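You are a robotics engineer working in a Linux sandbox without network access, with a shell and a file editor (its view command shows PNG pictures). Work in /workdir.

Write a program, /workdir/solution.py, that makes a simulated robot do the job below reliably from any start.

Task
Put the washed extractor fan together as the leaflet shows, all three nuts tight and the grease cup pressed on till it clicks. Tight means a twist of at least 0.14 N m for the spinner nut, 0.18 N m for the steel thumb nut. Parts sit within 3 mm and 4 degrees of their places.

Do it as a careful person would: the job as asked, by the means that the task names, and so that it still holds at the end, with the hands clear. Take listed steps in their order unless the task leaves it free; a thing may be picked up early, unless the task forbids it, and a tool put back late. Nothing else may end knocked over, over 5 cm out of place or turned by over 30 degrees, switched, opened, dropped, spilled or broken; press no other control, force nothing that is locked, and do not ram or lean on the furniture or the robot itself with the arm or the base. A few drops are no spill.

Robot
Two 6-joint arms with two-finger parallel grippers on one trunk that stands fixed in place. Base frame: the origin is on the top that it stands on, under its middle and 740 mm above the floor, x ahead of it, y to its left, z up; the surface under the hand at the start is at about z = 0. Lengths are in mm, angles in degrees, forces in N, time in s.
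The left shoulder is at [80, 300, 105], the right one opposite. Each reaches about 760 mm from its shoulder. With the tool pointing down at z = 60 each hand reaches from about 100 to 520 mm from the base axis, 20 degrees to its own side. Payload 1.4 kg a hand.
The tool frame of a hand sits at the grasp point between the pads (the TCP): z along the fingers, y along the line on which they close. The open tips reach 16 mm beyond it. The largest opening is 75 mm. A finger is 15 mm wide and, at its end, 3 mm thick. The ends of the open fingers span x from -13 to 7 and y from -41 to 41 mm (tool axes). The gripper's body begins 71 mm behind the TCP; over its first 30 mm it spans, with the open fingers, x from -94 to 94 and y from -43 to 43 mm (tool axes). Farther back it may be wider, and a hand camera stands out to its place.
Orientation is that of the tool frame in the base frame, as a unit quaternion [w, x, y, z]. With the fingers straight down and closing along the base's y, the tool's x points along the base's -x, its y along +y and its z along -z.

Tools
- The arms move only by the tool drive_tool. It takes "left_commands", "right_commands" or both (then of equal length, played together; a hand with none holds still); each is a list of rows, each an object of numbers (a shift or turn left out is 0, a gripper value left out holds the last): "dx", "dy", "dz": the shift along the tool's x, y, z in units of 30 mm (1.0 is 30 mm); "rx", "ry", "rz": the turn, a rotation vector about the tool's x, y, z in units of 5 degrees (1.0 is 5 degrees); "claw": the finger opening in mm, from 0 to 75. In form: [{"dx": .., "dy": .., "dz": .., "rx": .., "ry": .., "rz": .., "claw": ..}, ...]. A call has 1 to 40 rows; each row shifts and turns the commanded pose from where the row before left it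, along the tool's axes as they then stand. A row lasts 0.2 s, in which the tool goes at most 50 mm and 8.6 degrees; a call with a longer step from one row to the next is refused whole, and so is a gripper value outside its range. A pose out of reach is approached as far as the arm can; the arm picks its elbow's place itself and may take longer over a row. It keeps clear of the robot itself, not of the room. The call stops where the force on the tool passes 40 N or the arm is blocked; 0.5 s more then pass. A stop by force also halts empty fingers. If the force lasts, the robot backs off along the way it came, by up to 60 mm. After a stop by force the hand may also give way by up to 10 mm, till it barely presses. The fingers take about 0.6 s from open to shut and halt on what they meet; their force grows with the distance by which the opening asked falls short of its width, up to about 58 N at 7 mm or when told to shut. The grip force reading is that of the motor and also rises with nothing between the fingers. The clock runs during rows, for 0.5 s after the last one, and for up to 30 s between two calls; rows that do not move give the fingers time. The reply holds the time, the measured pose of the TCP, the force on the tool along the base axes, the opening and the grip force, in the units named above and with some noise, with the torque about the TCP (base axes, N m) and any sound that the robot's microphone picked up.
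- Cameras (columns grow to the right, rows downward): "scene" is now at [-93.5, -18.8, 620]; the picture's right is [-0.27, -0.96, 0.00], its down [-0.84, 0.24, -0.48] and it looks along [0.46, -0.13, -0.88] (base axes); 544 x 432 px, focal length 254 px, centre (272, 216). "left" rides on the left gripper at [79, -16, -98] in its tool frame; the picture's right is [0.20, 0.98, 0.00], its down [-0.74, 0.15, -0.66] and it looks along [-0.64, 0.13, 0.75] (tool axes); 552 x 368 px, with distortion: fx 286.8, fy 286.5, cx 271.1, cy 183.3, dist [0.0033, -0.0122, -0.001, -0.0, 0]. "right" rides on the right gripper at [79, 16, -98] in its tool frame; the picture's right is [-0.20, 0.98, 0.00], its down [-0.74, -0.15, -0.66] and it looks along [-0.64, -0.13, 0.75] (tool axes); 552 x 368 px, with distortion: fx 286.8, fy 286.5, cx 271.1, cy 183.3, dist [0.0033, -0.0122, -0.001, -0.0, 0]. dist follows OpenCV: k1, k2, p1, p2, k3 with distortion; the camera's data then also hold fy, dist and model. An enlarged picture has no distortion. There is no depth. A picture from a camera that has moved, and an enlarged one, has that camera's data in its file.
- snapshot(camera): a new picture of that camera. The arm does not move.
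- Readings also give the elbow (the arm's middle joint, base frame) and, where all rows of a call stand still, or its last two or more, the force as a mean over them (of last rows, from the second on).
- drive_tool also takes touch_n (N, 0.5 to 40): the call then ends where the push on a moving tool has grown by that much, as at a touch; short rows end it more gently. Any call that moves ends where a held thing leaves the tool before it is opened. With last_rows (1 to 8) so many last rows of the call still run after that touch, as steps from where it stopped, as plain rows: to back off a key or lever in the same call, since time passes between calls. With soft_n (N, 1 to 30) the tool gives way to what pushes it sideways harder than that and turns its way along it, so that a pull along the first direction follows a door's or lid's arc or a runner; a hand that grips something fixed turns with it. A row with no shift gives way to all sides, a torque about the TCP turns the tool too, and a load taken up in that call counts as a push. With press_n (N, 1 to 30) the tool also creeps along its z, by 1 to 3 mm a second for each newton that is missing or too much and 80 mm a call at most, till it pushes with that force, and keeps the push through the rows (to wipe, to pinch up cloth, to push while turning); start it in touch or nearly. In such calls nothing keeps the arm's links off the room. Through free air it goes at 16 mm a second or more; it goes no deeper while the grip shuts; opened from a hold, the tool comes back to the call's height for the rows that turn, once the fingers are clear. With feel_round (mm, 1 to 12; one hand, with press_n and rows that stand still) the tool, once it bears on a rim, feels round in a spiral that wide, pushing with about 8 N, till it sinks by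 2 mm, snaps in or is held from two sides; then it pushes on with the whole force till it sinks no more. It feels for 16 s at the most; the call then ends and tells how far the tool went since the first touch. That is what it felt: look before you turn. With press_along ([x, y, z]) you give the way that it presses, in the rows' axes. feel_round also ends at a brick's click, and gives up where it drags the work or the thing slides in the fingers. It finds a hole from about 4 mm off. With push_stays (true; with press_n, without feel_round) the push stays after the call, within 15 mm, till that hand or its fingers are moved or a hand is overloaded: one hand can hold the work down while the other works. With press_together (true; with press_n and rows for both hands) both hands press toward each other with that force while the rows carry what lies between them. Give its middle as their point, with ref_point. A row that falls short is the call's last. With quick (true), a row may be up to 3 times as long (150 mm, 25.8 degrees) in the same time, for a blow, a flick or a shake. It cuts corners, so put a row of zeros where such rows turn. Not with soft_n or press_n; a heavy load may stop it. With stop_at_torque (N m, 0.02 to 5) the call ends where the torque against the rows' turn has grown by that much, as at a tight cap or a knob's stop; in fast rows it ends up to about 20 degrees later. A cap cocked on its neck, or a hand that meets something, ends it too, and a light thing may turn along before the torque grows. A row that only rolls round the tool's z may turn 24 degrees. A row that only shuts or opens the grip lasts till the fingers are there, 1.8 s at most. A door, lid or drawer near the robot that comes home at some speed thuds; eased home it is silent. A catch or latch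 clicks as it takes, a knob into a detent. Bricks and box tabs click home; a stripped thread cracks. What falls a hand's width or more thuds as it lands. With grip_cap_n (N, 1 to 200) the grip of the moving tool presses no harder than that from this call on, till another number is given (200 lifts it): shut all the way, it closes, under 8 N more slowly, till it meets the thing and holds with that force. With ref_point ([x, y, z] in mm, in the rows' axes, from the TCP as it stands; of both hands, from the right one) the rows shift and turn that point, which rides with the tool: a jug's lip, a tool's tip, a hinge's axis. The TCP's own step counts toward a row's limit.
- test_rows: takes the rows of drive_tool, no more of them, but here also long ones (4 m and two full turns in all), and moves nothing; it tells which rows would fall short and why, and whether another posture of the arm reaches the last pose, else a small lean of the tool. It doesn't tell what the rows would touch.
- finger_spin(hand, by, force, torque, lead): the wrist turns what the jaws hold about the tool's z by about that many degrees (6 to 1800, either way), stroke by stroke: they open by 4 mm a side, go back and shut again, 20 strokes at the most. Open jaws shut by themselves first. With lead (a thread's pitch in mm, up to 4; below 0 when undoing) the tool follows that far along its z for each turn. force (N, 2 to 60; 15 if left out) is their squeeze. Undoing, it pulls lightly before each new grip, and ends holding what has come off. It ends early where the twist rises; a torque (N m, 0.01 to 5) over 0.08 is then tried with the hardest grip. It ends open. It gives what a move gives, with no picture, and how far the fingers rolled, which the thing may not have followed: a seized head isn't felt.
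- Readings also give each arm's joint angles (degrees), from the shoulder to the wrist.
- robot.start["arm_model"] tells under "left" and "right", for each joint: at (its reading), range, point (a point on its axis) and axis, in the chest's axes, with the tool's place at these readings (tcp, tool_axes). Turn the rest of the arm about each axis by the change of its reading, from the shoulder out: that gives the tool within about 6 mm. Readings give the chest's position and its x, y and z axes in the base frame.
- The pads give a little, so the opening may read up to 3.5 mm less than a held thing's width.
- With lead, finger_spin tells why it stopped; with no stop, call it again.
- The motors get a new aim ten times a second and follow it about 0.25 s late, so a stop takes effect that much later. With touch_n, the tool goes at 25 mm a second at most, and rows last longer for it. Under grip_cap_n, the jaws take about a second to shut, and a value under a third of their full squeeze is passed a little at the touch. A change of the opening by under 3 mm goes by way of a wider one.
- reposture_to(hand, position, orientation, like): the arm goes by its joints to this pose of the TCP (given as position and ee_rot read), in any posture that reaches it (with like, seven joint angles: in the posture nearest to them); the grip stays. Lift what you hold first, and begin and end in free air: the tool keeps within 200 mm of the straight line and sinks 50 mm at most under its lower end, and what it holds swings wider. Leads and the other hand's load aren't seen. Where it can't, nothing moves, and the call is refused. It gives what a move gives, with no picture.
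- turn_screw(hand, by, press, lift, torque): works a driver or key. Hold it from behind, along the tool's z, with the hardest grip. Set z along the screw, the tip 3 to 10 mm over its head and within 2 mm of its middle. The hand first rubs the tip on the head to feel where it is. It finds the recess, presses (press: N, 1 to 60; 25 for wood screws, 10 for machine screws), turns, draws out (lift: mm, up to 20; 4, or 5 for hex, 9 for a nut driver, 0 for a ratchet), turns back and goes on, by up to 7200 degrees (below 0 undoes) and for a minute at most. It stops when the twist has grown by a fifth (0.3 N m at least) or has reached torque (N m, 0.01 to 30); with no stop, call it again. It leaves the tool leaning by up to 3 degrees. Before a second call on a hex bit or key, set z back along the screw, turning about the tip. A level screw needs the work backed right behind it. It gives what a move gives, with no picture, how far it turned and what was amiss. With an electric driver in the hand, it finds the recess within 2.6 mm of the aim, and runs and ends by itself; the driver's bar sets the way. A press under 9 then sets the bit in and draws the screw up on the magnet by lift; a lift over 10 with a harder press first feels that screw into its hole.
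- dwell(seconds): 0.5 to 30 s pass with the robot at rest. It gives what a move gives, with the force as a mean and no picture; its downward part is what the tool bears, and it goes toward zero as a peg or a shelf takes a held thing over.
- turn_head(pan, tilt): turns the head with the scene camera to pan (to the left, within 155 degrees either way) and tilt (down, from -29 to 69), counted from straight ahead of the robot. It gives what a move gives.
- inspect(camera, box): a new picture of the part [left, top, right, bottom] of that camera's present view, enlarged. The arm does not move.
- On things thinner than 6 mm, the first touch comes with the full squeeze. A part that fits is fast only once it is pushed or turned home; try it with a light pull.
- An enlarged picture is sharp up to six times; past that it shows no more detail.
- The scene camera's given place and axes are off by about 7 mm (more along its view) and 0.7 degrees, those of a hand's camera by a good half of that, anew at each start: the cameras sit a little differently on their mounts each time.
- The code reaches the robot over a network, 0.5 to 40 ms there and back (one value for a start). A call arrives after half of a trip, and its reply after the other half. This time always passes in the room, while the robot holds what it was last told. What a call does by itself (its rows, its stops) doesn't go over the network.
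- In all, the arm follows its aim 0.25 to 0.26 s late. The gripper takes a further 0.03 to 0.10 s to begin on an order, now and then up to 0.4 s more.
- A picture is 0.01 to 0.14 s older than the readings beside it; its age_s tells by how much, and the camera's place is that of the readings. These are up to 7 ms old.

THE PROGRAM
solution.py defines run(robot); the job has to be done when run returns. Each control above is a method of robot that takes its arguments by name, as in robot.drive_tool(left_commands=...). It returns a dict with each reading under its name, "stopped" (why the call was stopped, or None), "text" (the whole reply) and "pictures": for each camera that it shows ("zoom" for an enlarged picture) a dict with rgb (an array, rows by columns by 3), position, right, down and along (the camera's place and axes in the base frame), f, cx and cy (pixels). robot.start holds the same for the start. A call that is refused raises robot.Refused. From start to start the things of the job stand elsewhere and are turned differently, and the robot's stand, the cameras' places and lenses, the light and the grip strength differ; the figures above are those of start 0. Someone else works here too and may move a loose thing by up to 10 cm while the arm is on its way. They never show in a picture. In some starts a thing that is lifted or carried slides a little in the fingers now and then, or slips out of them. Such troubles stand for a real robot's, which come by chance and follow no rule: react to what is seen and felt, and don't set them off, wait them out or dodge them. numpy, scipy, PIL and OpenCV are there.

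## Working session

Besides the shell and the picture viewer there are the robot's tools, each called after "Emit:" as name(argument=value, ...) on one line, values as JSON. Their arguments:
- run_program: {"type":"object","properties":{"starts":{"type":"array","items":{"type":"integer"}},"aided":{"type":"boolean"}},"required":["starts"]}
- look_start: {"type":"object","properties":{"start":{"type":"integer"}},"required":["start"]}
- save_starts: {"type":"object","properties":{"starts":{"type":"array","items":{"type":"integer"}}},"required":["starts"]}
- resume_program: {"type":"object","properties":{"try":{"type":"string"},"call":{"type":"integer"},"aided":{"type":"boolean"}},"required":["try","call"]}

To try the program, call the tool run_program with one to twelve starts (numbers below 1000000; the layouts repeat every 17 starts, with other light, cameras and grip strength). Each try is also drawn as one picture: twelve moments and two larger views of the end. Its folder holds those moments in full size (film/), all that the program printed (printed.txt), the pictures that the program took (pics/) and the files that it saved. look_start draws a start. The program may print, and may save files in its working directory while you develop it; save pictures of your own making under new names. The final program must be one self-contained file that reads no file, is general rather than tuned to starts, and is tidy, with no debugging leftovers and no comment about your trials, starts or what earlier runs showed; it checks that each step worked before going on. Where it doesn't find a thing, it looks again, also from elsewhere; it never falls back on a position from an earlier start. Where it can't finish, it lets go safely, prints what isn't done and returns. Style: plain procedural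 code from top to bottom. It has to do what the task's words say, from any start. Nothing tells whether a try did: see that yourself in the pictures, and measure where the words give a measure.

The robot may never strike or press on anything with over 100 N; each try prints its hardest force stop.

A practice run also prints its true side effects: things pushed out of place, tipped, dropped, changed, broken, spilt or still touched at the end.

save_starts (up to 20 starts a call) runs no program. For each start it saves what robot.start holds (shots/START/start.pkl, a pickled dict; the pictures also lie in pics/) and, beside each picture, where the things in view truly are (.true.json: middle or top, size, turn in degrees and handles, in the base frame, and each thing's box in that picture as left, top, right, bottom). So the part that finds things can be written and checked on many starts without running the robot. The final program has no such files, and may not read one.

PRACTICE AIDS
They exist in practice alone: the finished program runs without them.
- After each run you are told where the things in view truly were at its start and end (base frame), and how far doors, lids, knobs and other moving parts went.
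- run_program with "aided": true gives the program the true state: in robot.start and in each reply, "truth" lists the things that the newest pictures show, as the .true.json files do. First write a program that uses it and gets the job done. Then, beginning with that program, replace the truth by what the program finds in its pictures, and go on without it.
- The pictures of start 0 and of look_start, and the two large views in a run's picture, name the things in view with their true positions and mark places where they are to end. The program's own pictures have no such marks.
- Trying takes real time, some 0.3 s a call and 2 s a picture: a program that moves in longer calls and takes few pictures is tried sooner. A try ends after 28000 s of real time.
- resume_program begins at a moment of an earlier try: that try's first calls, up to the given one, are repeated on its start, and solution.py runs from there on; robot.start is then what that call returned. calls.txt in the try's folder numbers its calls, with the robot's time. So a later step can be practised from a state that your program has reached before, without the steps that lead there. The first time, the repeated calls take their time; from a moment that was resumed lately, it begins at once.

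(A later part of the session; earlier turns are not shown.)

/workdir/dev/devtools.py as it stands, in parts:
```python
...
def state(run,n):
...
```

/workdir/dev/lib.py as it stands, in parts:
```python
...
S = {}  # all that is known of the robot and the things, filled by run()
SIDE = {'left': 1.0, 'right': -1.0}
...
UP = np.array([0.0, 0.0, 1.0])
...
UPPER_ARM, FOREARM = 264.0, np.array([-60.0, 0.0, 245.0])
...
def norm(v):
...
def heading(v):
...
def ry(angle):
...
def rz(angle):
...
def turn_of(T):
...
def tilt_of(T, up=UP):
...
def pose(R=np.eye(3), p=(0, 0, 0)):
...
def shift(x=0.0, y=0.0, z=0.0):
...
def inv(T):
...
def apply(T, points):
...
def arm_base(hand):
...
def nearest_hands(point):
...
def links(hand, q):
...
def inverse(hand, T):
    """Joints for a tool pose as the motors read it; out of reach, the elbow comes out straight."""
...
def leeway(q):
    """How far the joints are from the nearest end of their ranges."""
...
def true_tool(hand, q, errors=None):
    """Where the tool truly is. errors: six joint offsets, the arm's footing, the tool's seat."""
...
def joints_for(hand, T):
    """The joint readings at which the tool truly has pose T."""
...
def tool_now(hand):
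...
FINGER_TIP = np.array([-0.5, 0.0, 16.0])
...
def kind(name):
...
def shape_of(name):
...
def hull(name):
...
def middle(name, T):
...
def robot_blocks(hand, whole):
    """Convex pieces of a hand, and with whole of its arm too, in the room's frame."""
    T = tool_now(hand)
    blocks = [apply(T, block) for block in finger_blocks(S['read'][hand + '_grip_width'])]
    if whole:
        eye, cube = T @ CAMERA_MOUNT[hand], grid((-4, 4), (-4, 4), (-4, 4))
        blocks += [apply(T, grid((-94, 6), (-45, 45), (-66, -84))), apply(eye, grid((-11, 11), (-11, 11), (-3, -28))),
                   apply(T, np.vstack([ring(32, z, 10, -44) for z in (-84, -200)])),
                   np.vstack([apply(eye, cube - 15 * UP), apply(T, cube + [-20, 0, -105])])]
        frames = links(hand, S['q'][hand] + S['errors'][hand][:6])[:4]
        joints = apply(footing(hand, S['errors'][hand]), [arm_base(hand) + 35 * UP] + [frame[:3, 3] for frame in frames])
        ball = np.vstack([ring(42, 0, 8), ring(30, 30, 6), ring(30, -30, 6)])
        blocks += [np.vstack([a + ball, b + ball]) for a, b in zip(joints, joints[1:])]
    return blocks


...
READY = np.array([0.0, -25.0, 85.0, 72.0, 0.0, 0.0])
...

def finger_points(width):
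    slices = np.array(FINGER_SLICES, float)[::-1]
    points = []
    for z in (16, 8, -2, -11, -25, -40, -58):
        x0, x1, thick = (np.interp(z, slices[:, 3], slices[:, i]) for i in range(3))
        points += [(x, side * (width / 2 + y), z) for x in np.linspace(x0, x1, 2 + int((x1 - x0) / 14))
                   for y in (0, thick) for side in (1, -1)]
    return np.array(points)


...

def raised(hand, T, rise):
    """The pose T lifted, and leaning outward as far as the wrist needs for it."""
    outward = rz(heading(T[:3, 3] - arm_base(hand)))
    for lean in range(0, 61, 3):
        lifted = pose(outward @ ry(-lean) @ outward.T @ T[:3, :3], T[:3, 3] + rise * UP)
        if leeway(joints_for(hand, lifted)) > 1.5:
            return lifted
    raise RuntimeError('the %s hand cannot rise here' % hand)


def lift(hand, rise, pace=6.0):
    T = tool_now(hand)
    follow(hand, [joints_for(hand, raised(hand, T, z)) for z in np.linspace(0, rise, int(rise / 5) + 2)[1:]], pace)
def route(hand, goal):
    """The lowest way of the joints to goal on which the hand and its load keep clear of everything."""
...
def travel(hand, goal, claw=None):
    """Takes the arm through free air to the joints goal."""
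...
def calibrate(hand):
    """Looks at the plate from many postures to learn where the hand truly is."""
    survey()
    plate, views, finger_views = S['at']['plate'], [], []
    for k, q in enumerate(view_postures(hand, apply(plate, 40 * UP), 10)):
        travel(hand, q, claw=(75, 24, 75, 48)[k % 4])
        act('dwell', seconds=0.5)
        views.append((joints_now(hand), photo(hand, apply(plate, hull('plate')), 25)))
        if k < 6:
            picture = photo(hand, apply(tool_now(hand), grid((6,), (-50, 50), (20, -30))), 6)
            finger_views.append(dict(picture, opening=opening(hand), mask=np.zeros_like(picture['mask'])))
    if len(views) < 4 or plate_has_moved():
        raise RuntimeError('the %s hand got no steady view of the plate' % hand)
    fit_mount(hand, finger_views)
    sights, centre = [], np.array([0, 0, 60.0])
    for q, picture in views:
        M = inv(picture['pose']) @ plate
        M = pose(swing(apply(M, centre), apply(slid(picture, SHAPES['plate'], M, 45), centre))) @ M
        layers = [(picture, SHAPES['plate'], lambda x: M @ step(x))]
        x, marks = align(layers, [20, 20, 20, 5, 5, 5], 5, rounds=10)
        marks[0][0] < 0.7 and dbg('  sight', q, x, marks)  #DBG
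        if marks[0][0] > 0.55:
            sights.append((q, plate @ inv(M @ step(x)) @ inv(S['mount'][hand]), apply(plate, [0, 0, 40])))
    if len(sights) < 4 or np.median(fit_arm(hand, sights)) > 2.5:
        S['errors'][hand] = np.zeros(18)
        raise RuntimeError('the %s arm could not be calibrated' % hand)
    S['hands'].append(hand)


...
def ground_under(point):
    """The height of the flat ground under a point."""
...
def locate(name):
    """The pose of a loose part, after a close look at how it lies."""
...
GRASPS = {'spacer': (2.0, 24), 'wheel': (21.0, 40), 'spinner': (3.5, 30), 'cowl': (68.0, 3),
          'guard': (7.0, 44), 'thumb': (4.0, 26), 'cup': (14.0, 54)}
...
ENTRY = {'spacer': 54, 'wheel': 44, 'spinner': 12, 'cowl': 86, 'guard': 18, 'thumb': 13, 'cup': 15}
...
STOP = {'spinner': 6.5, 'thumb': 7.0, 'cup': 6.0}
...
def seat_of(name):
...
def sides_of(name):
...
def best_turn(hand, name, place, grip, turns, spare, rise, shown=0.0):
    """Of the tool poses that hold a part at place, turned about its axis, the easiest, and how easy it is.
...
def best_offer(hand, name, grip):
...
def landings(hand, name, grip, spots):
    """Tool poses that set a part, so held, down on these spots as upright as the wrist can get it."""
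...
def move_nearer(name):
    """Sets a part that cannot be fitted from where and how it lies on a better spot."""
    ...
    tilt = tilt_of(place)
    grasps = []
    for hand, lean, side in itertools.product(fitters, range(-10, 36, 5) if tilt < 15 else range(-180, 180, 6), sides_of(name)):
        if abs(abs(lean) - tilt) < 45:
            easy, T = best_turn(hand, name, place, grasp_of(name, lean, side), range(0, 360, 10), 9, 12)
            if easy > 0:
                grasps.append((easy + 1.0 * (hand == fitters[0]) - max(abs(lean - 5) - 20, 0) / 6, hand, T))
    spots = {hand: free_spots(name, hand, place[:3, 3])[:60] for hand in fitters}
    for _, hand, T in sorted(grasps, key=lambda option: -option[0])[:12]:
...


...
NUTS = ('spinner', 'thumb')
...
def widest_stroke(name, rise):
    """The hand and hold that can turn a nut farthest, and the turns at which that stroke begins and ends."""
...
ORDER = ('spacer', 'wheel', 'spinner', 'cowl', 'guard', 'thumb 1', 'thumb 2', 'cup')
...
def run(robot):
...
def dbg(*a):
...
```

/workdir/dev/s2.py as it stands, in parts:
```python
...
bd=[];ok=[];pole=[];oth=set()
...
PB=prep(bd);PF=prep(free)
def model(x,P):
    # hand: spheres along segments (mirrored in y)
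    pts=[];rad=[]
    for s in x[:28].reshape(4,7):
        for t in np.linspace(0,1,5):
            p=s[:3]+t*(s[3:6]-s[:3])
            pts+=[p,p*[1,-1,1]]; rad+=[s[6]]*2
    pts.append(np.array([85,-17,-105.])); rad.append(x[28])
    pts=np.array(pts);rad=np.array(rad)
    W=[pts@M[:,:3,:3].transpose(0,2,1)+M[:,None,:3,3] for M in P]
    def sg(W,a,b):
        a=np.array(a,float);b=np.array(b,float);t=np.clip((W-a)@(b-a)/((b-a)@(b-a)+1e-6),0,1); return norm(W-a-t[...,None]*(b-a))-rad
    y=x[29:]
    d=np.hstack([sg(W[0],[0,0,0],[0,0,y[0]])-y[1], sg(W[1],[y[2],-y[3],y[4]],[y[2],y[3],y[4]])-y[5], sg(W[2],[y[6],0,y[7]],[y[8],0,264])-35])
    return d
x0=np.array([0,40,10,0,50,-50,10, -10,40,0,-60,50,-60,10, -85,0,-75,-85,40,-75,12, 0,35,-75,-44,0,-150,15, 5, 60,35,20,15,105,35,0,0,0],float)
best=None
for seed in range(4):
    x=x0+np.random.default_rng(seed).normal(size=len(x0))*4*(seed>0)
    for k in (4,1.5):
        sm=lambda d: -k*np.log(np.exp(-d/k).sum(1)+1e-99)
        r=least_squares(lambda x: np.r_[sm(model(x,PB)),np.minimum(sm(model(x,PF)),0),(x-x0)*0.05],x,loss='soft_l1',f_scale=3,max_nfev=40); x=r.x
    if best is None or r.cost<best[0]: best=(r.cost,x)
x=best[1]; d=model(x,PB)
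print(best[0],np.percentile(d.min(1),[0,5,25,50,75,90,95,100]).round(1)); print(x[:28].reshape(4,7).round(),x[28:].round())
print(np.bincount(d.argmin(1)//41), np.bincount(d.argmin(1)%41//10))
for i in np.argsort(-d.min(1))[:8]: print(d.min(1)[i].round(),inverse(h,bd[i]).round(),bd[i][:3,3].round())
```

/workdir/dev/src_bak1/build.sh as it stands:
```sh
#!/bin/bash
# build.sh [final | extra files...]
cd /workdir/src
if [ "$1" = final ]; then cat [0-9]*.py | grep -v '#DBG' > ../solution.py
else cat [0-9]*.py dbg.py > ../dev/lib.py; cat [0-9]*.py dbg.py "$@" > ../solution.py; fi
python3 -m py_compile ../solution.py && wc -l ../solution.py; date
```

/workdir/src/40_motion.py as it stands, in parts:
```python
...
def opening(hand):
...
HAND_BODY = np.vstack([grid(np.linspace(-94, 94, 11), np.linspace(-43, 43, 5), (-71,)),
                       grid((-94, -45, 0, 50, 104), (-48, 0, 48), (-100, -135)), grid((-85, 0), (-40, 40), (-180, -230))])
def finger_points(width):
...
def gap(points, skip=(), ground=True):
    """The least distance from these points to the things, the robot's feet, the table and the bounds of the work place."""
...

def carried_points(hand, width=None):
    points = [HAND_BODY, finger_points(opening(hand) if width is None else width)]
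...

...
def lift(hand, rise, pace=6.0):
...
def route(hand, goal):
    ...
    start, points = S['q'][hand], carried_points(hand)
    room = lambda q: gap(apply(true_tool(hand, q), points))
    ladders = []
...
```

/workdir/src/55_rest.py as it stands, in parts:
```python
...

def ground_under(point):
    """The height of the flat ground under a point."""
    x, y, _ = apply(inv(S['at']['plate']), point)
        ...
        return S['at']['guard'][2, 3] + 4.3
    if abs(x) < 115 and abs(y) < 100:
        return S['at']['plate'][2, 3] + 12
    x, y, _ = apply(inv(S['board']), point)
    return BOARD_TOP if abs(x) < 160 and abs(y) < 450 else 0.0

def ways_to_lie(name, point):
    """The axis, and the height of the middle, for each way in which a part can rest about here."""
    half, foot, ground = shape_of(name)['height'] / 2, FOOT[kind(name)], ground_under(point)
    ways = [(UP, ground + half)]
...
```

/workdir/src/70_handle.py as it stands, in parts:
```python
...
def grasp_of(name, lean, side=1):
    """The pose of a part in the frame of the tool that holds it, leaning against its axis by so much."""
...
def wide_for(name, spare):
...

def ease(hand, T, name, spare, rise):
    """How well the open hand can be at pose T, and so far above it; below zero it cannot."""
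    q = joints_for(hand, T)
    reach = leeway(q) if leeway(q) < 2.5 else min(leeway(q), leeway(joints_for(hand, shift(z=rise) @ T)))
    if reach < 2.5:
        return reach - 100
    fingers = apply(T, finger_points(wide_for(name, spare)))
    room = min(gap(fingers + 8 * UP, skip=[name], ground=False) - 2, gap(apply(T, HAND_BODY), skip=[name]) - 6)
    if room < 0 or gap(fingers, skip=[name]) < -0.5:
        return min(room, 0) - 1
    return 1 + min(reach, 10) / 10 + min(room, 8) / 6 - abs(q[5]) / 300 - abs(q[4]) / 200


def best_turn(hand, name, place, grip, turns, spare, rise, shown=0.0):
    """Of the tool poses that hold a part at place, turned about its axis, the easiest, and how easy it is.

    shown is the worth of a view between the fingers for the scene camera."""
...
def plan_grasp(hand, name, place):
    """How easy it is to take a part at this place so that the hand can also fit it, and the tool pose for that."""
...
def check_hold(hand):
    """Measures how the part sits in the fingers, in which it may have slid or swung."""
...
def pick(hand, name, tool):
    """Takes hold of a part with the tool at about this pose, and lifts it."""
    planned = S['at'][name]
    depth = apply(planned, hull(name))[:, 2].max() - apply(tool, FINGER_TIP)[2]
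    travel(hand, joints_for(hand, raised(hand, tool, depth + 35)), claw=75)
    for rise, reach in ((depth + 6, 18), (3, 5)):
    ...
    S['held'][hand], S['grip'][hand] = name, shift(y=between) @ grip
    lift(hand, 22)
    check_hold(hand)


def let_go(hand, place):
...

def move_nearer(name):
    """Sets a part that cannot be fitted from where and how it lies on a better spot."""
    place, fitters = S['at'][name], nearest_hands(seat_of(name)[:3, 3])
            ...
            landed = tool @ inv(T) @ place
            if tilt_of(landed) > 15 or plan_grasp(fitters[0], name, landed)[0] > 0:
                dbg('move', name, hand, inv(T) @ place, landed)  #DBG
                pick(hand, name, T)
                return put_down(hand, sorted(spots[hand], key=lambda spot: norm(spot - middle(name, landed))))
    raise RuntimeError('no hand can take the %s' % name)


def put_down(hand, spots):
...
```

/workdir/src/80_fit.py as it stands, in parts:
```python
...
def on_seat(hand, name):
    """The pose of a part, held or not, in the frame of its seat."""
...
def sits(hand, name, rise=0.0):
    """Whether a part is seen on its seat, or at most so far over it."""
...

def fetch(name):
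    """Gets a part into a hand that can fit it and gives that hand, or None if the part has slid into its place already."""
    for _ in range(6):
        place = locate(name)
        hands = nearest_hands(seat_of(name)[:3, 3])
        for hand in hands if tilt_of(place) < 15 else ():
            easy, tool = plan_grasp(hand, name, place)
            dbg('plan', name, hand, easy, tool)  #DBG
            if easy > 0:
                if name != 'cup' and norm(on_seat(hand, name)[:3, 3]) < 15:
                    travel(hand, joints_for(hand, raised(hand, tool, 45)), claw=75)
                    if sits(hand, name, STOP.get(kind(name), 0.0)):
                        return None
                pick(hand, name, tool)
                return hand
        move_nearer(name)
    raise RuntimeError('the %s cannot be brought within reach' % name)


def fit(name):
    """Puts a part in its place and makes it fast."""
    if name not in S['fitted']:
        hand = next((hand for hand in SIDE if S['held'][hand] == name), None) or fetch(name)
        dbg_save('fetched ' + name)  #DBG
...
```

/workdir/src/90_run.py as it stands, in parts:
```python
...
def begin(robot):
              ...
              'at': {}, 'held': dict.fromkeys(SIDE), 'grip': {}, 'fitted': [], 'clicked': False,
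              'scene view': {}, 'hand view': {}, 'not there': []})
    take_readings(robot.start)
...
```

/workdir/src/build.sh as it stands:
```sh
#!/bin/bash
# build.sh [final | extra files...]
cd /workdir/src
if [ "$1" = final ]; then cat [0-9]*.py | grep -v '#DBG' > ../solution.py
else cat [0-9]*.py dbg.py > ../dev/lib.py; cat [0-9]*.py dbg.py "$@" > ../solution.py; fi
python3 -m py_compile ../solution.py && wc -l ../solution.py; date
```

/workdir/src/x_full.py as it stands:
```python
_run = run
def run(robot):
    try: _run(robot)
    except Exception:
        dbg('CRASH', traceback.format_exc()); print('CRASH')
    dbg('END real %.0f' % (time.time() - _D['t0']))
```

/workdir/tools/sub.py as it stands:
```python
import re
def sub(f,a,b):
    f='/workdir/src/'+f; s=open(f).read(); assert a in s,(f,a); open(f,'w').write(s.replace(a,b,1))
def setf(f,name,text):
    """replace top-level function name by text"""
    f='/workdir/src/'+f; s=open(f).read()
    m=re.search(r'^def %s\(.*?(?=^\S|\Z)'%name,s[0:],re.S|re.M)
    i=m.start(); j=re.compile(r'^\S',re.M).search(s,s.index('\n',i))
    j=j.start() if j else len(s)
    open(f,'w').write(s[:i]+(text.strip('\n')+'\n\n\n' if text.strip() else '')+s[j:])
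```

```bash
cd /workdir/dev; python3 - <<'E'
s=open('s2.py').read()
s=s[:s.index("def model(")]
s+='''
def model(x,P):
    pts=[];rad=[]
    for s in x[:14].reshape(2,7):
        for t in np.linspace(0,1,5):
            p=s[:3]+t*(s[3:6]-s[:3]); pts+=[p,p*[1,-1,1]]; rad+=[s[6]]*2
    pts.append(np.array([85,-17,-105.])); rad.append(x[14])
    pts=np.array(pts);rad=np.array(rad)
    W=[pts@M[:,:3,:3].transpose(0,2,1)+M[:,None,:3,3] for M in P]
    def sg(W,a,b):
        a=np.array(a,float);b=np.array(b,float);t=np.clip((W-a)@(b-a)/((b-a)@(b-a)+1e-6),0,1); return norm(W-a-t[...,None]*(b-a))-rad
    y=x[15:]
    return np.hstack([sg(W[0],[y[7],-y[0],y[2]],[y[7],y[0],y[2]])-y[1], sg(W[2],[y[4],0,y[5]],[y[6],0,264])-35])
x0=np.array([0,40,10,0,60,-66,8, -80,40,-60,-34,24,-36,30, 20, 70,60,20,0,0,-7,-30,0],float)
best=None
for seed in range(5):
    x=x0+np.random.default_rng(seed).normal(size=len(x0))*6*(seed>0)
    for k in (4,1):
        sm=lambda d: -k*np.log(np.exp(-d/k).sum(1)+1e-99)
        r=least_squares(lambda x: np.r_[sm(model(x,PB)),np.minimum(sm(model(x,PF)),0),(x-x0)*0.05],x,loss='soft_l1',f_scale=3,max_nfev=40); x=r.x
    if best is None or r.cost<best[0]: best=(r.cost,x)
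x=best[1]; d=model(x,PB)
print(best[0],np.percentile(d.min(1),[0,5,25,50,75,90,95,100]).round(1)); print(x[:14].reshape(2,7).round(),x[14:].round())
for i in np.argsort(-d.min(1))[:4]: print(d.min(1)[i].round(),inverse(h,bd[i]).round(),bd[i][:3,3].round())
pts=[];rad=[]
for s in x[:14].reshape(2,7):
    for t in np.linspace(0,1,5):
        p=s[:3]+t*(s[3:6]-s[:3]); pts+=[p,p*[1,-1,1]]; rad+=[s[6]]*2
pts.append([85,-17,-105.]); rad.append(x[14]); pts+= [[-44,0,z] for z in (-100,-150,-200,-240)]; rad+=[35]*4
D=lambda c: np.array([(norm(apply(T,pts)[:,:2]-[c,0])-rad).min() for T in pole])
for c in (-40,-20,0,20): print(c,np.percentile(D(c),[0,10,50,90,97,100]).round())
'''
open('s3.py','w').write(s)
E
python3 s3.py | sed -n '/----/,$p'
```

```text
----
907.7137277362197 [-9.5 -4.6 -1.7  0.3  2.1  4.2  5.6 21.8]
[[ -3.  32.   8.  -3.  55. -66.  21.]
 [-81.  44. -64. -16.  34. -46.  33.]] [ 28.  80.  15.  43.   0.   1.  -0. -62.  18.]
22.0 [ -33.  -51.  170.   34.   20. -110.] [254. 290.  19.]
9.0 [ 25.  -6. 139.  63.  18. -21.] [132. 408.  38.]
8.0 [ -2. -48. 154.  57. -15. -94.] [208. 293.  36.]
8.0 [  9. -53. 140.  60.   9. -26.] [198. 365. 117.]
-40 [ -5.  10.  32.  65.  96. 121.]
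-20 [-21.  -0.  19.  46.  86. 104.]
0 [-33. -19.   4.  35.  80.  87.]
20 [-31. -25.  -5.  27.  71.  78.]
```

```bash
cd /workdir/src; PYTHONPATH=../tools python3 - <<'E'
from sub import *
sub('40_motion.py','def carried_points(','''def self_gap(hand, q, width=75.0):
    """How far the hand is from where the arm would halt to keep off its own foot, its upper arm or the trunk."""
    shoulder, elbow, _, _, tool = links(hand, q)
    balls = np.vstack([np.linspace([-3, width / 2 - 5, 8, 21], [-3, width / 2 + 18, -66, 21], 5), np.linspace([-81, 44, -64, 33], [-16, 34, -46, 33], 5)])
    balls = np.vstack([balls, balls * [1, -1, 1, 1], [85, -17 * SIDE[hand], -105, 28]])
    points, gaps = apply(tool, balls[:, :3]), []
    for a, b, radius in ((arm_base(hand) + [18, -80, 43], arm_base(hand) + [18, 80, 43], 15),
                         (shoulder[:3, 3], apply(shoulder, [-62, 0, UPPER_ARM]), 35), (0 * UP, 700 * UP, 15)):
        along = np.clip((points - a) @ (b - a) / norm(b - a) ** 2, 0, 1)
        gaps.append((norm(points - a - along[:, None] * (b - a)) - balls[:, 3] - radius).min())
    return min(gaps)


def carried_points(''')
sub('40_motion.py',"    shoulder, elbow, _, _, tool = links","    shoulder, *_, tool = links")
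sub('40_motion.py',"room = lambda q: gap(apply(true_tool(hand, q), points))","room = lambda q: min(gap(apply(true_tool(hand, q), points)), self_gap(hand, q, opening(hand)) + 6)")
setf('70_handle.py','ease','''
def ease(hand, T, name, spare, rise):
    """How well the open hand can be at pose T, and so far above it; below zero it cannot."""
    q, width = joints_for(hand, T), wide_for(name, spare)
    high = q if leeway(q) < 2.5 else joints_for(hand, shift(z=rise) @ T)
    reach = min(leeway(q), leeway(high))
    if reach < 2.5:
        return reach - 100
    fingers = apply(T, finger_points(width))
    room = min(gap(fingers + 8 * UP, skip=[name], ground=False) - 2, gap(apply(T, HAND_BODY), skip=[name]) - 6,
               (min(self_gap(hand, q, width), self_gap(hand, high, width)) - 3) / 2)
    if room < 0 or gap(fingers, skip=[name]) < -0.5:
        return min(room, 0) - 1
    failures = sum(norm(T[:3, 3] - F[:3, 3]) < 20 and norm(turn_of(inv(F) @ T)) < 18 for F in S['failed grasps'])
    return (1 + min(reach, 10) / 10 + min(room, 8) / 6 - abs(q[5]) / 300 - abs(q[4]) / 200) * 0.7 ** failures
''')
sub('70_handle.py',"""    planned = S['at'][name]
""","""    planned = S['at'][name]
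    S['failed grasps'].append(tool)
""")
sub('70_handle.py',"""    lift(hand, 22)
    check_hold(hand)
""","""    lift(hand, 22)
    check_hold(hand)
    S['failed grasps'].pop()
""")
sub('90_run.py',"'not there': []}","'not there': [], 'failed grasps': []}")
E
./build.sh x_full.py; cd ../dev; cat >> devtools.py <<'E'
def last_state(run,tag):
    n=[int(l[1:].split()[0]) for l in open('../runs/%s/log.txt'%run) if 'SAVE '+tag in l][0]
    state(run,n); S.setdefault('failed grasps',[]); return n
E
cat > s4.py <<'E'
from devtools import *
last_state('017_start30','trouble')
name='spacer'; place=S['at'][name]; hand='right'
print(S['board'][:3,3],place[:3,3])
for lean in range(-66,67,12):
    r=[]
    for turn in range(0,360,10):
        T=place@pose(rz(turn))@inv(grasp_of(name,lean)); q=joints_for(hand,T)
        if leeway(q)<2.5: continue
        f=apply(T,finger_points(42))
        v=np.array([gap(f+8*UP,skip=[name],ground=False)-2,gap(apply(T,HAND_BODY),skip=[name])-6,self_gap(hand,q,42)-3,gap(f,skip=[name])+.5])
        r.append((v.min(),turn,v.round(1),q.round()))
    print(lean,max(r,key=lambda a:a[0])[1:] if r else None)
last_state('017_start16','trouble'); T=plan_grasp('left','spacer',S['at']['spacer']); print(T[0],joints_for('left',T[1]),self_gap('left',joints_for('left',T[1])))
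E
python3 s4.py
```

```text
1895 ../solution.py
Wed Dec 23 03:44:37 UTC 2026
[ 342.47 -183.07   -0.  ] [ 176.06 -332.02    4.78]
-66 (350, array([11. , -6.6, 29.3, -5.3]), array([-14.,  25., 123.,  73.,   2.,  12.]))
-54 (10, array([45.8,  0.4,  7.4, -1.3]), array([ -1.,  10., 132.,  65.,  -6.,  12.]))
-42 (320, array([34. , -5.7, -4.7,  1.2]), array([-37.,   5., 134.,  64.,  17.,  11.]))
-30 (320, array([ 48.8, -27.1, -26.7,   1.5]), array([-39.,  -9., 142.,  59.,  18.,  10.]))
-18 (70, array([-10.8, -27.5,  -2.2,  -8.3]), array([ 37., -44., 160.,  57., -23.,  34.]))
-6 (50, array([ -8. , -28.4,  -5.6,  -5.5]), array([  9., -58., 160.,  57.,  -5.,  45.]))
6 (70, array([-12.8, -28.8,  -8.1, -10.3]), array([-17., -73., 162.,  65.,  16.,  89.]))
18 (250, array([-14. , -31. , -24.1, -11.5]), array([-31., -73., 162.,  66.,  -2., -78.]))
30 (290, array([-22.7, -36.2, -18.9, -20.2]), array([  36.,  -77.,  164.,   78.,  -41., -104.]))
42 None
54 None
66 None
3.2191568705632068 [-22.87 -27.62 147.4   57.69  -8.1  -56.43] 5.134635547991735
```

```bash
cd /workdir/dev; cat > s5.py <<'E'
from devtools import *
last_state('017_start16','trouble'); q=S['q']['left']; print(q,opening('left'),[self_gap('left',q,w).round(1) for w in (42,75)])
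T=tool_now('left'); print(T[:3,3])
for r in (0,10,20,30): 
    q=joints_for('left',shift(z=r)@T); print(r,[self_gap('left',q,w).round(1) for w in (42,75)])
E
python3 s5.py
```

```text
[-21.71 -29.29 141.72  64.9   -9.11 -57.5 ] 42.1 [np.float64(18.7), np.float64(6.5)]
[187.46 268.69  54.88]
0 [np.float64(18.7), np.float64(6.5)]
10 [np.float64(18.9), np.float64(9.7)]
20 [np.float64(20.2), np.float64(12.2)]
30 [np.float64(22.5), np.float64(15.3)]
```

```bash
cd /workdir/src; PYTHONPATH=../tools python3 - <<'E'
from sub import *
setf('40_motion.py','self_gap','''
def self_gap(hand, q):
    """How far the hand is from where the arm would halt to keep off its own foot, its upper arm or the trunk."""
    shoulder, *_, tool = links(hand, q)
    points, gaps = apply(tool, HAND_BALLS[:, :3]), []
    for a, b, radius in ((arm_base(hand) + [18, -80, 43], arm_base(hand) + [18, 80, 43], 15),
                         (shoulder[:3, 3], apply(shoulder, [-62, 0, UPPER_ARM]), 35), (0 * UP, 700 * UP, 15)):
        along = np.clip((points - a) @ (b - a) / norm(b - a) ** 2, 0, 1)
        gaps.append((norm(points - a - along[:, None] * (b - a)) - HAND_BALLS[:, 3] - radius).min())
    return min(gaps)
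''')
sub('40_motion.py',"\n\ndef finger_points","""HAND_BALLS = np.vstack([np.linspace(a, b, 5) * [1, side, 1, 1] for side in (1, -1) for a, b in
                        (((-3, 32, 8, 21), (-3, 55, -66, 21)), ((-81, 44, -64, 33), (-16, 34, -46, 33)))] + [(85, 0, -105, 32)])


def finger_points""")
sub('40_motion.py',"self_gap(hand, q, opening(hand)) + 6","self_gap(hand, q) + 3")
sub('70_handle.py',"(min(self_gap(hand, q, width), self_gap(hand, high, width)) - 3) / 2","(min(self_gap(hand, q), self_gap(hand, high)) - 6) / 2")
sub('70_handle.py',"""    for hand, lean, side in itertools.product(fitters, range(-10, 36, 5) if tilt < 15 else range(-180, 180, 6), sides_of(name)):
        if abs(abs(lean) - tilt) < 45:
            easy, T = best_turn(hand, name, place, grasp_of(name, lean, side), range(0, 360, 10), 9, 12)
            if easy > 0:
                grasps.append((easy + 1.0 * (hand == fitters[0]) - max(abs(lean - 5) - 20, 0) / 6, hand, T))
""","""    for hand, lean, side in itertools.product(fitters, range(-180, 180, 5), sides_of(name)):
        for higher in (0, 2.5, 5)[:1 if tilt < 15 else 3] if abs(abs(lean) - tilt) < 42 else ():
            easy, T = best_turn(hand, name, shift(z=higher) @ place, grasp_of(name, lean, side), range(0, 360, 10), 9, 12)
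            if easy > 0:
                grasps.append((easy + 1.0 * (hand == fitters[0]) - max(abs(lean - 5) - 20, 0) / 8 - higher / 4, hand, T))
                break
""")
setf('40_motion.py','raised','''
def raised(hand, T, rise):
    """The pose T lifted, leaning outward as far as the wrist needs for it, and drawn outward as far as the upper arm does."""
    outward = rz(heading(T[:3, 3] - arm_base(hand)))
    least = min(self_gap(hand, joints_for(hand, T)) - 1, 9)
    for away, lean in itertools.product(range(0, int(rise) + 1, 8), range(0, 61, 3)):
        lifted = pose(outward @ ry(-lean) @ outward.T @ T[:3, :3], T[:3, 3] + outward @ [away, 0, rise])
        q = joints_for(hand, lifted)
        if leeway(q) > 1.5 and self_gap(hand, q) > least:
            return lifted
    raise RuntimeError('the %s hand cannot rise here' % hand)
''')
E
./build.sh x_full.py; cd ../dev; cat > plan_all.py <<'E'
# dry run of the planner for every part in order
from devtools import *
import lib, time
lib.pick=None
def dry(run):
    last_state(run,'calibrated'); S['failed grasps']=[]; out=[]; t0=time.time()
    def go(hand,q):
        if S['parked'][hand]: S['q'][hand]=READY.copy(); S['parked'][hand]=False
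        route(hand,q); S['q'][hand]=q
    def pick(hand,name,tool):
        planned=S['at'][name]; depth=apply(planned,hull(name))[:,2].max()-apply(tool,FINGER_TIP)[2]
        S['read'][hand+'_grip_width']=75
        go(hand,joints_for(hand,raised(hand,tool,depth+35))); raised(hand,tool,depth+6)
        S['held'][hand]=name; S['grip'][hand]=inv(tool)@S['at'].pop(name); S['q'][hand]=joints_for(hand,raised(hand,tool,22)); S['read'][hand+'_grip_width']=GRASPS[kind(name)][1]
        g=S['grip'][hand]; out.append('%s%d'%(hand[0].upper(),round(-np.degrees(np.arctan2(g[0,2],-g[2,2])))))
    def done(hand,tool,name):
        S['at'][name]=tool@S['grip'][hand]; S['held'][hand]=None; S['q'][hand]=joints_for(hand,raised(hand,tool,35)); route(hand,READY); S['parked'][hand]=True
    def put_down(hand,spots):
        name=S['held'][hand]; tool=next(landings(hand,name,S['grip'][hand],spots)); go(hand,joints_for(hand,raised(hand,tool,22))); done(hand,tool,name)
        T=S['at'][name]; out.append('>t%d'%tilt_of(T))
        if 1<tilt_of(T)<30: S['at'][name]=shift(*middle(name,T)[:2],ground_under(T[:3,3]))
    lib.pick=pick; lib.put_down=put_down
    for name in ORDER:
        out.append('| '+name[:3])
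        try:
            if name not in S['at']: raise RuntimeError('missing')
            for _ in range(4):
                place=S['at'][name]; got=None
                for hand in nearest_hands(seat_of(name)[:3,3]) if tilt_of(place)<15 else ():
                    easy,tool=plan_grasp(hand,name,place)
                    if easy>0: pick(hand,name,tool); got=hand; break
                if got: break
                move_nearer(name)
            e,tool=best_offer(hand,name,S['grip'][hand]); go(hand,joints_for(hand,raised(hand,tool,ENTRY[kind(name)]+24))); done(hand,tool,name)
            out.append('e%.1f'%easy)
            S['fitted'].append(name)
            if kind(name) in NUTS:
                h,g,a,b=widest_stroke(name,STOP[kind(name)]+1); out.append('%s%d:%d'%(h[0],tilt_of(g,-UP)+.5,a-b))
        except RuntimeError as e:
            out.append('FAIL(%s)'%e); S['at'][name]=seat_of(name); S['fitted'].append(name); S['held']=dict.fromkeys(SIDE)
    print(run[9:],'%ds'%(time.time()-t0),' '.join(out),flush=True)
for a in sys.argv[1:]:
    for f in sorted(glob.glob('../runs/'+a)): dry(f.split('/')[-1])
E
python3 plan_all.py '017_start1[0-5]' > /tmp/o1 & python3 plan_all.py '017_start1[6-9]' '017_start[239]*'; wait; cat /tmp/o1
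```

```text
1898 ../solution.py
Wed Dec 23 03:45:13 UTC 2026
16 23s | spa L0 e2.3 | whe L10 e3.3 | spi L10 e3.2 l0:200 | cow L20 e2.9 | gua L30 e2.6 | thu R20 e2.8 l25:135 | thu L10 e3.2 l0:200 | cup L15 e3.1
17 23s | spa R10 e3.1 | whe R10 e3.3 | spi R10 e3.2 r0:200 | cow L30 e2.6 | gua R10 e3.3 | thu R15 e3.1 r5:200 | thu R15 e2.7 r0:180 | cup R30 e2.4
18 29s | spa L25 e2.6 | whe L10 e3.3 | spi L10 e3.1 l0:200 | cow L15 e3.2 | gua R15 e3.2 | thu L10 e2.8 l0:200 | thu R15 e3.1 l5:200 | cup L10 e3.1
23 31s | spa R10 e3.2 | whe R10 e3.3 | spi R5 e3.0 r0:200 | cow L25 >t0 R15 e3.0 | gua R10 e3.3 | thu R10 e3.3 r0:200 | thu R15 e3.1 r5:200 | cup R10 e3.1
30 48s | spa R-50 >t14 R10 e3.3 | whe R10 e3.3 | spi R10 e3.3 r0:200 | cow L5 >t0 R15 e3.1 | gua R10 e3.3 | thu R10 e3.3 r0:200 | thu R10 e3.2 r5:200 | cup R10 e3.3
9 20s | spa L10 e3.1 | whe L10 e3.3 | spi L10 e3.3 l0:200 | cow L20 e2.8 | gua L25 e2.7 | thu L10 e3.2 l0:200 | thu L15 e2.9 l25:140 | cup L15 e3.1
10 28s | spa L15 e3.0 | whe L10 e3.3 | spi FAIL(no clear way for the left arm) | cow L15 e3.1 | gua R25 >t0 L10 e3.3 | thu L10 e3.2 l0:200 | thu L15 e3.1 l25:145 | cup L10 e3.2
11 36s | spa L15 e3.1 | whe L10 e3.3 | spi L-15 >t0 L10 e3.2 l0:200 | cow L15 e3.0 | gua R20 e2.9 | thu R15 e3.1 r15:165 | thu R-5 >t0 L10 e3.2 l0:200 | cup L15 e3.1
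12 29s | spa L10 e2.9 | whe L10 e3.3 | spi L10 e3.2 l0:200 | cow L15 e3.1 | gua R0 >t0 L10 e3.3 | thu L25 e2.7 l0:200 | thu L10 e2.8 l0:200 | cup L10 e3.2
14 28s | spa R10 e2.9 | whe R10 e3.3 | spi R10 e3.2 r0:200 | cow L15 >t0 R15 e3.0 | gua R10 e3.3 | thu R10 e3.0 r0:200 | thu FAIL(no hand can take the thumb 2) | cup R25 e2.7
15 53s | spa L10 e3.2 | whe L10 e3.3 | spi L15 e3.1 l0:200 | cow L20 e2.9 | gua R25 e2.6 | thu L30 >t0 L15 e3.1 l20:150 | thu L60 >t26 L10 e3.2 l0:200 | cup L15 e3.1
```

```bash
cd /workdir/dev; grep -e found -e leaflet -e 'try thumb' ../runs/017_start14/log.txt | cut -c1-200 | head -24; grep -h leaflet ../runs/017*/log.txt | cut -c1-150 | sed 's/.*) P/P/'
```

```text
[20 16s] leaflet (0.20 0.25 0.34 0.39 0.36 0.26 0.19) P[ 532. -198.    0.] z[-0.866, 0.002, 0.5] h-90.1 ()
[20 16s] found cowl P[472.75 181.41  11.52] z[0.087, 0.027, 0.996] h-0.1 (((488.00 188.00 52.00) -110.00 5))
[20 16s] found guard P[ 390.43 -598.31    8.88] z[0.003, 0.004, 1.0] h82.4 (((400.00 -593.00 18.00) -97.00 0))
[20 16s] found wheel P[177.7   61.12   8.4 ] z[-0.001, 0.001, 1.0] h62.3 (((188.00 68.00 24.00) 63.00 0))
[20 16s] found cup P[473.4   33.68   8.42] z[-0.012, 0.006, 1.0] h0.0 (((481.00 38.00 24.00) 92.00 0))
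[20 16s] found spacer P[ 109.89 -537.24    0.39] z[-0.002, -0.001, 1.0] h-0.0 (((120.00 -532.00 5.00) -36.00 0))
[20 16s] found spinner P[ 251.59 -522.54    8.57] z[-0.008, 0.003, 1.0] h-0.0 (((261.00 -518.00 18.00) 4.00 0))
[20 16s]   try thumb 1 [ 132. -452.   12.] (0.95 1.00 0.66 P[ 132.45 -454.43    0.74] z[-0.023, -0.003, 1.0] h-0.0)
[20 16s]   try thumb 1 [ 488. -434.   12.] (0.90 1.00 0.62 P[ 492.69 -436.98    0.18] z[-0.008, 0.018, 1.0] h0.0)
[20 16s]   try thumb 1 [10.  0. 12.] (0.28 1.00 -0.12 P[10.33 -0.11  0.01] z[0.003, 0.002, 1.0] h-0.0)
[20 16s]   try thumb 1 [228. -78.  12.] (0.37 1.00 -0.07 P[218.64 -77.18  20.27] z[-0.011, 0.013, 1.0] h0.0)
[20 16s]   try thumb 1 [218.  82.  12.] (0.34 0.53 0.02 P[215.41  83.9   20.9 ] z[0.103, -0.994, -0.027] h6.2)
[20 16s] found thumb 1 P[ 132.45 -454.43    0.74] z[-0.023, -0.003, 1.0] h-0.0 (((494.00 -426.00 16.00) 57.00 0) ((142.00 -451.00 8.00) 17.00 0))
[20 16s]   try thumb 2 [ 488. -434.   12.] (0.90 1.00 0.62 P[ 492.69 -436.98    0.18] z[-0.008, 0.018, 1.0] h0.0)
[20 16s]   try thumb 2 [10.  0. 12.] (0.28 1.00 -0.12 P[10.33 -0.11  0.01] z[0.003, 0.002, 1.0] h-0.0)
[20 16s]   try thumb 2 [228. -78.  12.] (0.37 1.00 -0.07 P[218.64 -77.18  20.27] z[-0.011, 0.013, 1.0] h0.0)
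[20 16s]   try thumb 2 [218.  82.  12.] (0.34 0.53 0.02 P[215.41  83.9   20.9 ] z[0.103, -0.994, -0.027] h6.2)
[20 16s]   try thumb 2 [ 248. -172.   12.] (0.30 0.82 -0.15 P[ 240.27 -167.34   20.69] z[-0.017, 0.007, 1.0] h0.0)
[20 16s] found thumb 2 P[ 492.69 -436.98    0.18] z[-0.008, 0.018, 1.0] h0.0 (((494.00 -426.00 16.00) 57.00 0) ((142.00 -451.00 8.00) 17.00 0))
P[538. 204.   0.] z[-0.866, -0.001, 0.5] h-90.0 ()
P[538. 108.   0.] z[-0.866, -0.004, 0.5] h-89.7 ()
P[544. 168.   0.] z[-0.866, -0.016, 0.5] h-88.9 ()
P[ 532. -198.    0.] z[-0.866, 0.002, 0.5] h-90.1 ()
P[532. 108.   0.] z[-0.866, -0.006, 0.5] h-89.6 ()
P[544. 108.   0.] z[-0.866, -0.009, 0.5] h-89.4 ()
P[ 496. -204.    0.] z[-0.865, -0.041, 0.5] h-87.3 ()
P[544. 132.   0.] z[-0.866, 0.004, 0.5] h-90.2 ()
P[ 538. -162.    0.] z[-0.866, -0.01, 0.5] h-89.4 ()
P[ 544. -138.    0.] z[-0.865, -0.042, 0.5] h-87.2 ()
P[544. 240.   0.] z[-0.866, -0.007, 0.5] h-89.5 ()
```

```bash
cd /workdir/src; PYTHONPATH=../tools python3 - <<'E'
from sub import *
sub('55_rest.py','''def ground_under(point):
    """The height of the flat ground under a point."""''','''def ground_under(point, overhang=0.0):
    """The height of the flat ground under a point, or within so many mm of it."""''')
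sub('55_rest.py',"abs(x) < 115 and abs(y) < 100","max(abs(x) - 115, abs(y) - 100) < overhang")
sub('55_rest.py',"abs(x) < 160 and abs(y) < 450","max(abs(x) - 160, abs(y) - 450) < overhang")
sub('55_rest.py',"FOOT[kind(name)], ground_under(point)","FOOT[kind(name)], ground_under(point, 0.6 * shape_of(name)['radius'])")
sub('40_motion.py',"""    shoulder, *_, tool = links(hand, q)
    points, gaps = apply(tool, HAND_BALLS[:, :3]), []
""","""    shoulder, elbow, wrist, _, tool = links(hand, q)
    arm = np.vstack([np.linspace(elbow[:3, 3], wrist[:3, 3], 6), np.linspace(wrist[:3, 3], apply(tool, [-44, 0, -90]), 4)])
    points, gaps = apply(tool, HAND_BALLS[:, :3]), [norm(arm[:, :2]).min() - 70]
""")
sub('70_handle.py',"""    failures = sum(norm(T[:3, 3] - F[:3, 3]) < 20 and norm(turn_of(inv(F) @ T)) < 18 for F in S['failed grasps'])
""","")
sub('70_handle.py',"* 0.7 ** failures","* 0.7 ** failures(hand, T, 18)")
sub('70_handle.py',"def ease(",'''def failures(hand, T, turn=360.0):
    """How often this hand has failed to pick something up at about this place, turned by at most so much from pose T."""
    return sum(who == hand and norm(T[:2, 3] - F[:2, 3]) < 90 and norm(turn_of(inv(F) @ T)) < turn for who, F in S['failed grasps'])


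def ease(''')
sub('70_handle.py',"S['failed grasps'].append(tool)","S['failed grasps'].append((hand, tool))")
sub('70_handle.py',"""                grasps.append((easy + 1.0 * (hand == fitters[0]) - max(abs(lean - 5) - 20, 0) / 8 - higher / 4, hand, T))
""","""                awkward = max(abs(lean - 5) - 20, 0) / 8 + higher / 4 + failures(hand, place) / 2
                grasps.append((easy + (hand == fitters[0]) - awkward, hand, T))
""")
sub('80_fit.py',"""        for hand in hands if tilt_of(place) < 15 else ():
            easy, tool = plan_grasp(hand, name, place)
""","""        for hand in hands:
            easy, tool = plan_grasp(hand, name, place) if tilt_of(place) < 15 and failures(hand, place) < 3 else (0, None)
""")
E
./build.sh x_full.py; cd ../dev; python3 plan_all.py 017_start10
```

```text
1904 ../solution.py
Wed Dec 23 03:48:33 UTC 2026
10 27s | spa L15 e3.0 | whe L10 e3.3 | spi L30 e1.6 l0:200 | cow L15 e3.1 | gua R25 >t0 L10 e3.3 | thu L10 e3.2 l0:200 | thu L15 e3.1 l25:145 | cup L10 e3.2
```

```bash
cd /workdir/src; PYTHONPATH=../tools python3 - <<'E'
from sub import *
sub('70_handle.py','''def move_nearer(name):
    """Sets a part that cannot be fitted from where and how it lies on a better spot."""''','''def move_nearer(name, least):
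    """Sets a part that lies awkwardly on a better spot, if a grasp of more than the least ease can do that."""''')
sub('70_handle.py',"""            if easy > 0:
                awkward""","""            if easy > least:
                awkward""")
sub('70_handle.py',"""                return put_down(hand, sorted(spots[hand], key=lambda spot: norm(spot - middle(name, landed))))
    raise RuntimeError('no hand can take the %s' % name)
""","""                put_down(hand, sorted(spots[hand], key=lambda spot: norm(spot - middle(name, landed))))
                return True
    return False
""")
sub('70_handle.py',"plan_grasp(fitters[0], name, landed)[0] > 0","plan_grasp(fitters[0], name, landed)[0] > least")
setf('80_fit.py','fetch','''
def fetch(name):
    """Gets a part into a hand that can fit it and gives that hand, or None if the part has slid into its place already."""
    for count in range(6):
        place, plans = locate(name), [(0, None, None)]
        for rank, hand in enumerate(nearest_hands(seat_of(name)[:3, 3])):
            if tilt_of(place) < 15 and plans[-1][0] < 2.4:
                easy, tool = plan_grasp(hand, name, place)
                plans.append((easy * 0.85 ** (rank + failures(hand, place)), hand, tool))
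        easy, hand, tool = max(plans, key=lambda plan: plan[0])
        dbg('plan', name, hand, easy, tool)  #DBG
        if hand and name != 'cup' and norm(on_seat(hand, name)[:3, 3]) < 15:
            travel(hand, joints_for(hand, raised(hand, tool, 45)), claw=75)
            if sits(hand, name, STOP.get(kind(name), 0.0)):
                return None
        elif easy < (1.9 if count < 2 else 0.01) and move_nearer(name, 1.3 * easy):
            continue
        if not hand:
            break
        pick(hand, name, tool)
        return hand
    raise RuntimeError('no hand can take the %s' % name)
''')
E
./build.sh x_full.py
cat > ../tools/sum.sh <<'E'
#!/bin/bash
cd /workdir/runs
for d in $1*; do echo "== $d $(grep -c 'SAVE done' $d/log.txt)/8 $(grep END $d/log.txt)"; grep -e TROUBLE -e CRASH -e '^[A-Za-z]*Error' $d/log.txt | sed 's/RuntimeError//; s/:[0-9]* >/ >/g' | cut -c1-${2:-200}; done
E
chmod +x ../tools/sum.sh
```

```text
1909 ../solution.py
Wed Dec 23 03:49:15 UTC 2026
```

Emit:
run_program(starts=[16,30,10,15,11,14,7,1,3,5,2,6], aided=true)

```text
start 16: the simulator could not run this start; take another

start 30: the program ran to its end; ended at 2076 s after 847 calls; force stops 0; side effects: none; picture: runs/019_start30/film.png
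truly, at the start (base frame, mm): fan motor plate middle [344.0, -179.0, 68.0], turned -90.0 degrees; shaft spacer middle [175.0, -329.0, 10.0], turned 173.0 degrees; fan wheel middle [273.0, 39.0, 24.0], turned -90.0 degrees; fan cowl middle [440.0, 261.0, 51.0], turned -103.0 degrees; wire guard middle [402.0, -479.0, 18.0], turned -90.0 degrees; spinner nut middle [182.0, -602.0, 18.0], turned -73.0 degrees; steel thumb nut middle [126.0, -453.0, 8.0], turned -7.0 degrees; grease cup middle [194.0, -71.0, 24.0], turned -79.0 degrees; blue prep board middle [344.0, -179.0, 4.0], turned -90.0 degrees; fan leaflet middle [629.0, -132.0, 133.0], turned -90.0 degrees
truly, at the end (base frame, mm): fan motor plate middle [344.0, -179.0, 68.0], turned -90.0 degrees; fan wheel middle [273.0, 39.0, 24.0], turned -90.0 degrees; fan cowl middle [440.0, 261.0, 51.0], turned -103.0 degrees; wire guard middle [402.0, -479.0, 18.0], turned -90.0 degrees; spinner nut middle [182.0, -602.0, 18.0], turned -73.0 degrees; steel thumb nut middle [126.0, -453.0, 8.0], turned -7.0 degrees; steel thumb nut middle [259.0, -417.0, 16.0], turned -60.0 degrees; grease cup middle [194.0, -71.0, 24.0], turned -79.0 degrees; fan leaflet middle [629.0, -132.0, 133.0], turned -90.0 degrees
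Mishap: the spacer is not where it was.
Mishap: the spacer is not found.
Mishap: the spacer is not found.
Mishap: the spacer is not found.
Mishap: the spacer is not found.
Mishap: the spacer is not found.
Mishap: the spacer is not found.
Mishap: the spacer is not found.
CRASH

start 10: the simulator could not run this start; take another

start 15: the simulator could not run this start; take another

start 11: the simulator could not run this start; take another

start 14: the simulator could not run this start; take another

start 7: the simulator could not run this start; take another

start 1: the simulator could not run this start; take another

start 3: the simulator could not run this start; take another

start 5: the simulator could not run this start; take another

start 2: the simulator could not run this start; take another

start 6: the simulator could not run this start; take another
```

```bash
cd /workdir/runs; ls -d 019*; ls 019_start16 019_start10 2>&1 | head; du -sh 019* 017_start9; df -h /workdir | tail -1; ../tools/sum.sh 019 120; ls 019_start30/pics | wc -l; du -sh 019_start30/* 017_start9/*
```

```text
019_start1
019_start10
019_start11
019_start14
019_start15
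019_start16
019_start2
019_start3
019_start30
019_start5
019_start6
019_start7
019_start10:
dbg
log.txt
pano.pkl
pics
printed.txt
solution.py

019_start16:
dbg
73M	019_start1
74M	019_start10
74M	019_start11
73M	019_start14
73M	019_start15
72M	019_start16
74M	019_start2
74M	019_start3
223M	019_start30
74M	019_start5
72M	019_start6
73M	019_start7
123M	017_start9
/dev/vda        252G  4.8G   77G   6% /
== 019_start1 0/8 
== 019_start10 0/8 
== 019_start11 0/8 
== 019_start14 0/8 
== 019_start15 0/8 
== 019_start16 0/8 
== 019_start2 0/8 
== 019_start3 0/8 
== 019_start30 0/8 [847 2073s] END real 3132
[138 187s] TROUBLE ('the spacer is not where it was') fit > fetch > move_nearer > pick > sight:1365
[239 459s] TROUBLE ('the spacer is not found') fit > fetch > locate:1262
[340 727s] TROUBLE ('the spacer is not found') fit > fetch > locate:1262
[441 1011s] TROUBLE ('the spacer is not found') fit > fetch > locate:1262
[542 1292s] TROUBLE ('the spacer is not found') fit > fetch > locate:1262
[643 1571s] TROUBLE ('the spacer is not found') fit > fetch > locate:1262
[744 1838s] TROUBLE ('the spacer is not found') fit > fetch > locate:1262
[845 2073s] TROUBLE ('the spacer is not found') fit > fetch > locate:1262
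[847 2073s] CRASH Traceback (most recent call last):
: the spacer is not found
KeyError: 'too many troubles'
== 019_start5 0/8 
== 019_start6 0/8 
== 019_start7 0/8 
964
20K	019_start30/calls.txt
1.5M	019_start30/dbg
2.4M	019_start30/film
1.2M	019_start30/film.png
32K	019_start30/log.txt
68M	019_start30/pano.pkl
134M	019_start30/pics
4.0K	019_start30/printed.txt
92K	019_start30/solution.py
17M	019_start30/state
8.0K	017_start9/calls.txt
2.2M	017_start9/dbg
2.3M	017_start9/film
1.2M	017_start9/film.png
16K	017_start9/log.txt
68M	017_start9/pano.pkl
37M	017_start9/pics
4.0K	017_start9/printed.txt
88K	017_start9/solution.py
13M	017_start9/state
```

```bash
cd /workdir/runs; for s in 1 10 16 5; do tail -1 019_start$s/log.txt | cut -c1-150; ls -l --time-style=full-iso 019_start$s/log.txt 019_start$s/solution.py | cut -c30-70; cat 019_start$s/printed.txt; done; free -m; cat /sys/fs/cgroup/memory.events /sys/fs/cgroup/memory.max /sys/fs/cgroup/memory.peak 2>/dev/null; grep -v '  try' 019_start30/log.txt | sed -n '/calibrated/,$p' | head -8 | cut -c1-220; grep '  try' 019_start30/log.txt | tail -5 | cut -c1-200; ls 019_start30/dbg | head -12
```

```text
[20 16s] found cup P[420.38 285.57   8.39] z[-0.009, -0.008, 1.0] h-0.0 (((427.00 274.00 24.00) 91.00 0))
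4 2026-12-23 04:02:27.308610662 +0000 019
7 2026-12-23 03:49:39.423835369 +0000 019
[20 16s]   try guard [340. 180.  14.] (0.17 0.83 -0.42 P[325.35 176.47  21.6 ] z[0.033, 0.006, 0.999] h28.8)
3 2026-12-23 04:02:22.500610878 +0000 019
7 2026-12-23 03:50:42.655975661 +0000 019
[20 15s] found guard P[ 402.62 -147.52    9.63] z[0.001, -0.001, 1.0] h90.5 (((396.00 -157.00 18.00) -90.00 0))
3 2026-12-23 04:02:20.428610971 +0000 019
7 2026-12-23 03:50:13.450161074 +0000 019
[20 15s]   try wheel [422. 208.  20.] (0.29 0.96 -0.16 P[410.08 202.13  21.53] z[-0.02, 0.07, 0.997] h42.0)
8 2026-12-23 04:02:29.340610571 +0000 019
7 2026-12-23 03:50:10.645510388 +0000 019
               total        used        free      shared  buff/cache   available
Mem:            3984         362        3563          13         282        3622
Swap:              0           0           0
[121 150s] SAVE calibrated real 938
[135 163s] locate spacer (0.92 1.00 0.86 P[ 176.49 -331.09    5.85] z[-0.491, -0.037, 0.87] h0.2) (((175.00 -329.00 10.00) 173.00 26))
[135 163s] plan spacer None 0 None
[135 163s] move spacer right P[-5.23 -0.49 16.04] z[0.819, 0.0, -0.574] h147.6 P[ 261.05 -518.75   11.67] z[-0.209, -0.249, 0.946] h71.1
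[138 187s] sight spacer (0.44 1.00 -0.03 P[ 179.8  -349.92   11.61] z[0.994, -0.002, 0.107] h0.0) (((89.00 -312.00 5.00) -180.00 0))
[138 187s] TROUBLE RuntimeError('the spacer is not where it was') fit:1733 > fetch:1721 > move_nearer:1498 > pick:1403 > sight:1365
[140 187s] SAVE trouble real 994
[156 198s] found spacer None (((89.00 -312.00 5.00) -180.00 0))
[706 1714s]   try spacer [  90. -316.    9.] (0.69 1.00 0.30 P[  88.09 -315.95    0.83] z[0.013, 0.008, 1.0] h-0.0)
[793 1914s]   try spacer [  90. -312.    9.] (0.61 0.80 0.13 P[  88.69 -314.96    0.17] z[0.0, 0.003, 1.0] h-0.0)
[797 1932s]   try spacer [  90. -316.    9.] (0.67 1.00 0.24 P[  86.3  -315.45    0.38] z[0.003, 0.01, 1.0] h-0.0)
[799 1937s]   try spacer [  92. -316.    9.] (0.59 1.00 0.25 P[  88.78 -315.96    0.35] z[0.008, 0.012, 1.0] h-0.0)
    try: _run(robot)
0020_1_level.jpg
0070_2_mount.jpg
0121_3_mount.jpg
0135_4_locatespacer.jpg
0138_5_sightspacer.jpg
0140_trouble.jpg
0241_trouble.jpg
0342_trouble.jpg
0443_trouble.jpg
0544_trouble.jpg
0645_trouble.jpg
0746_trouble.jpg
```

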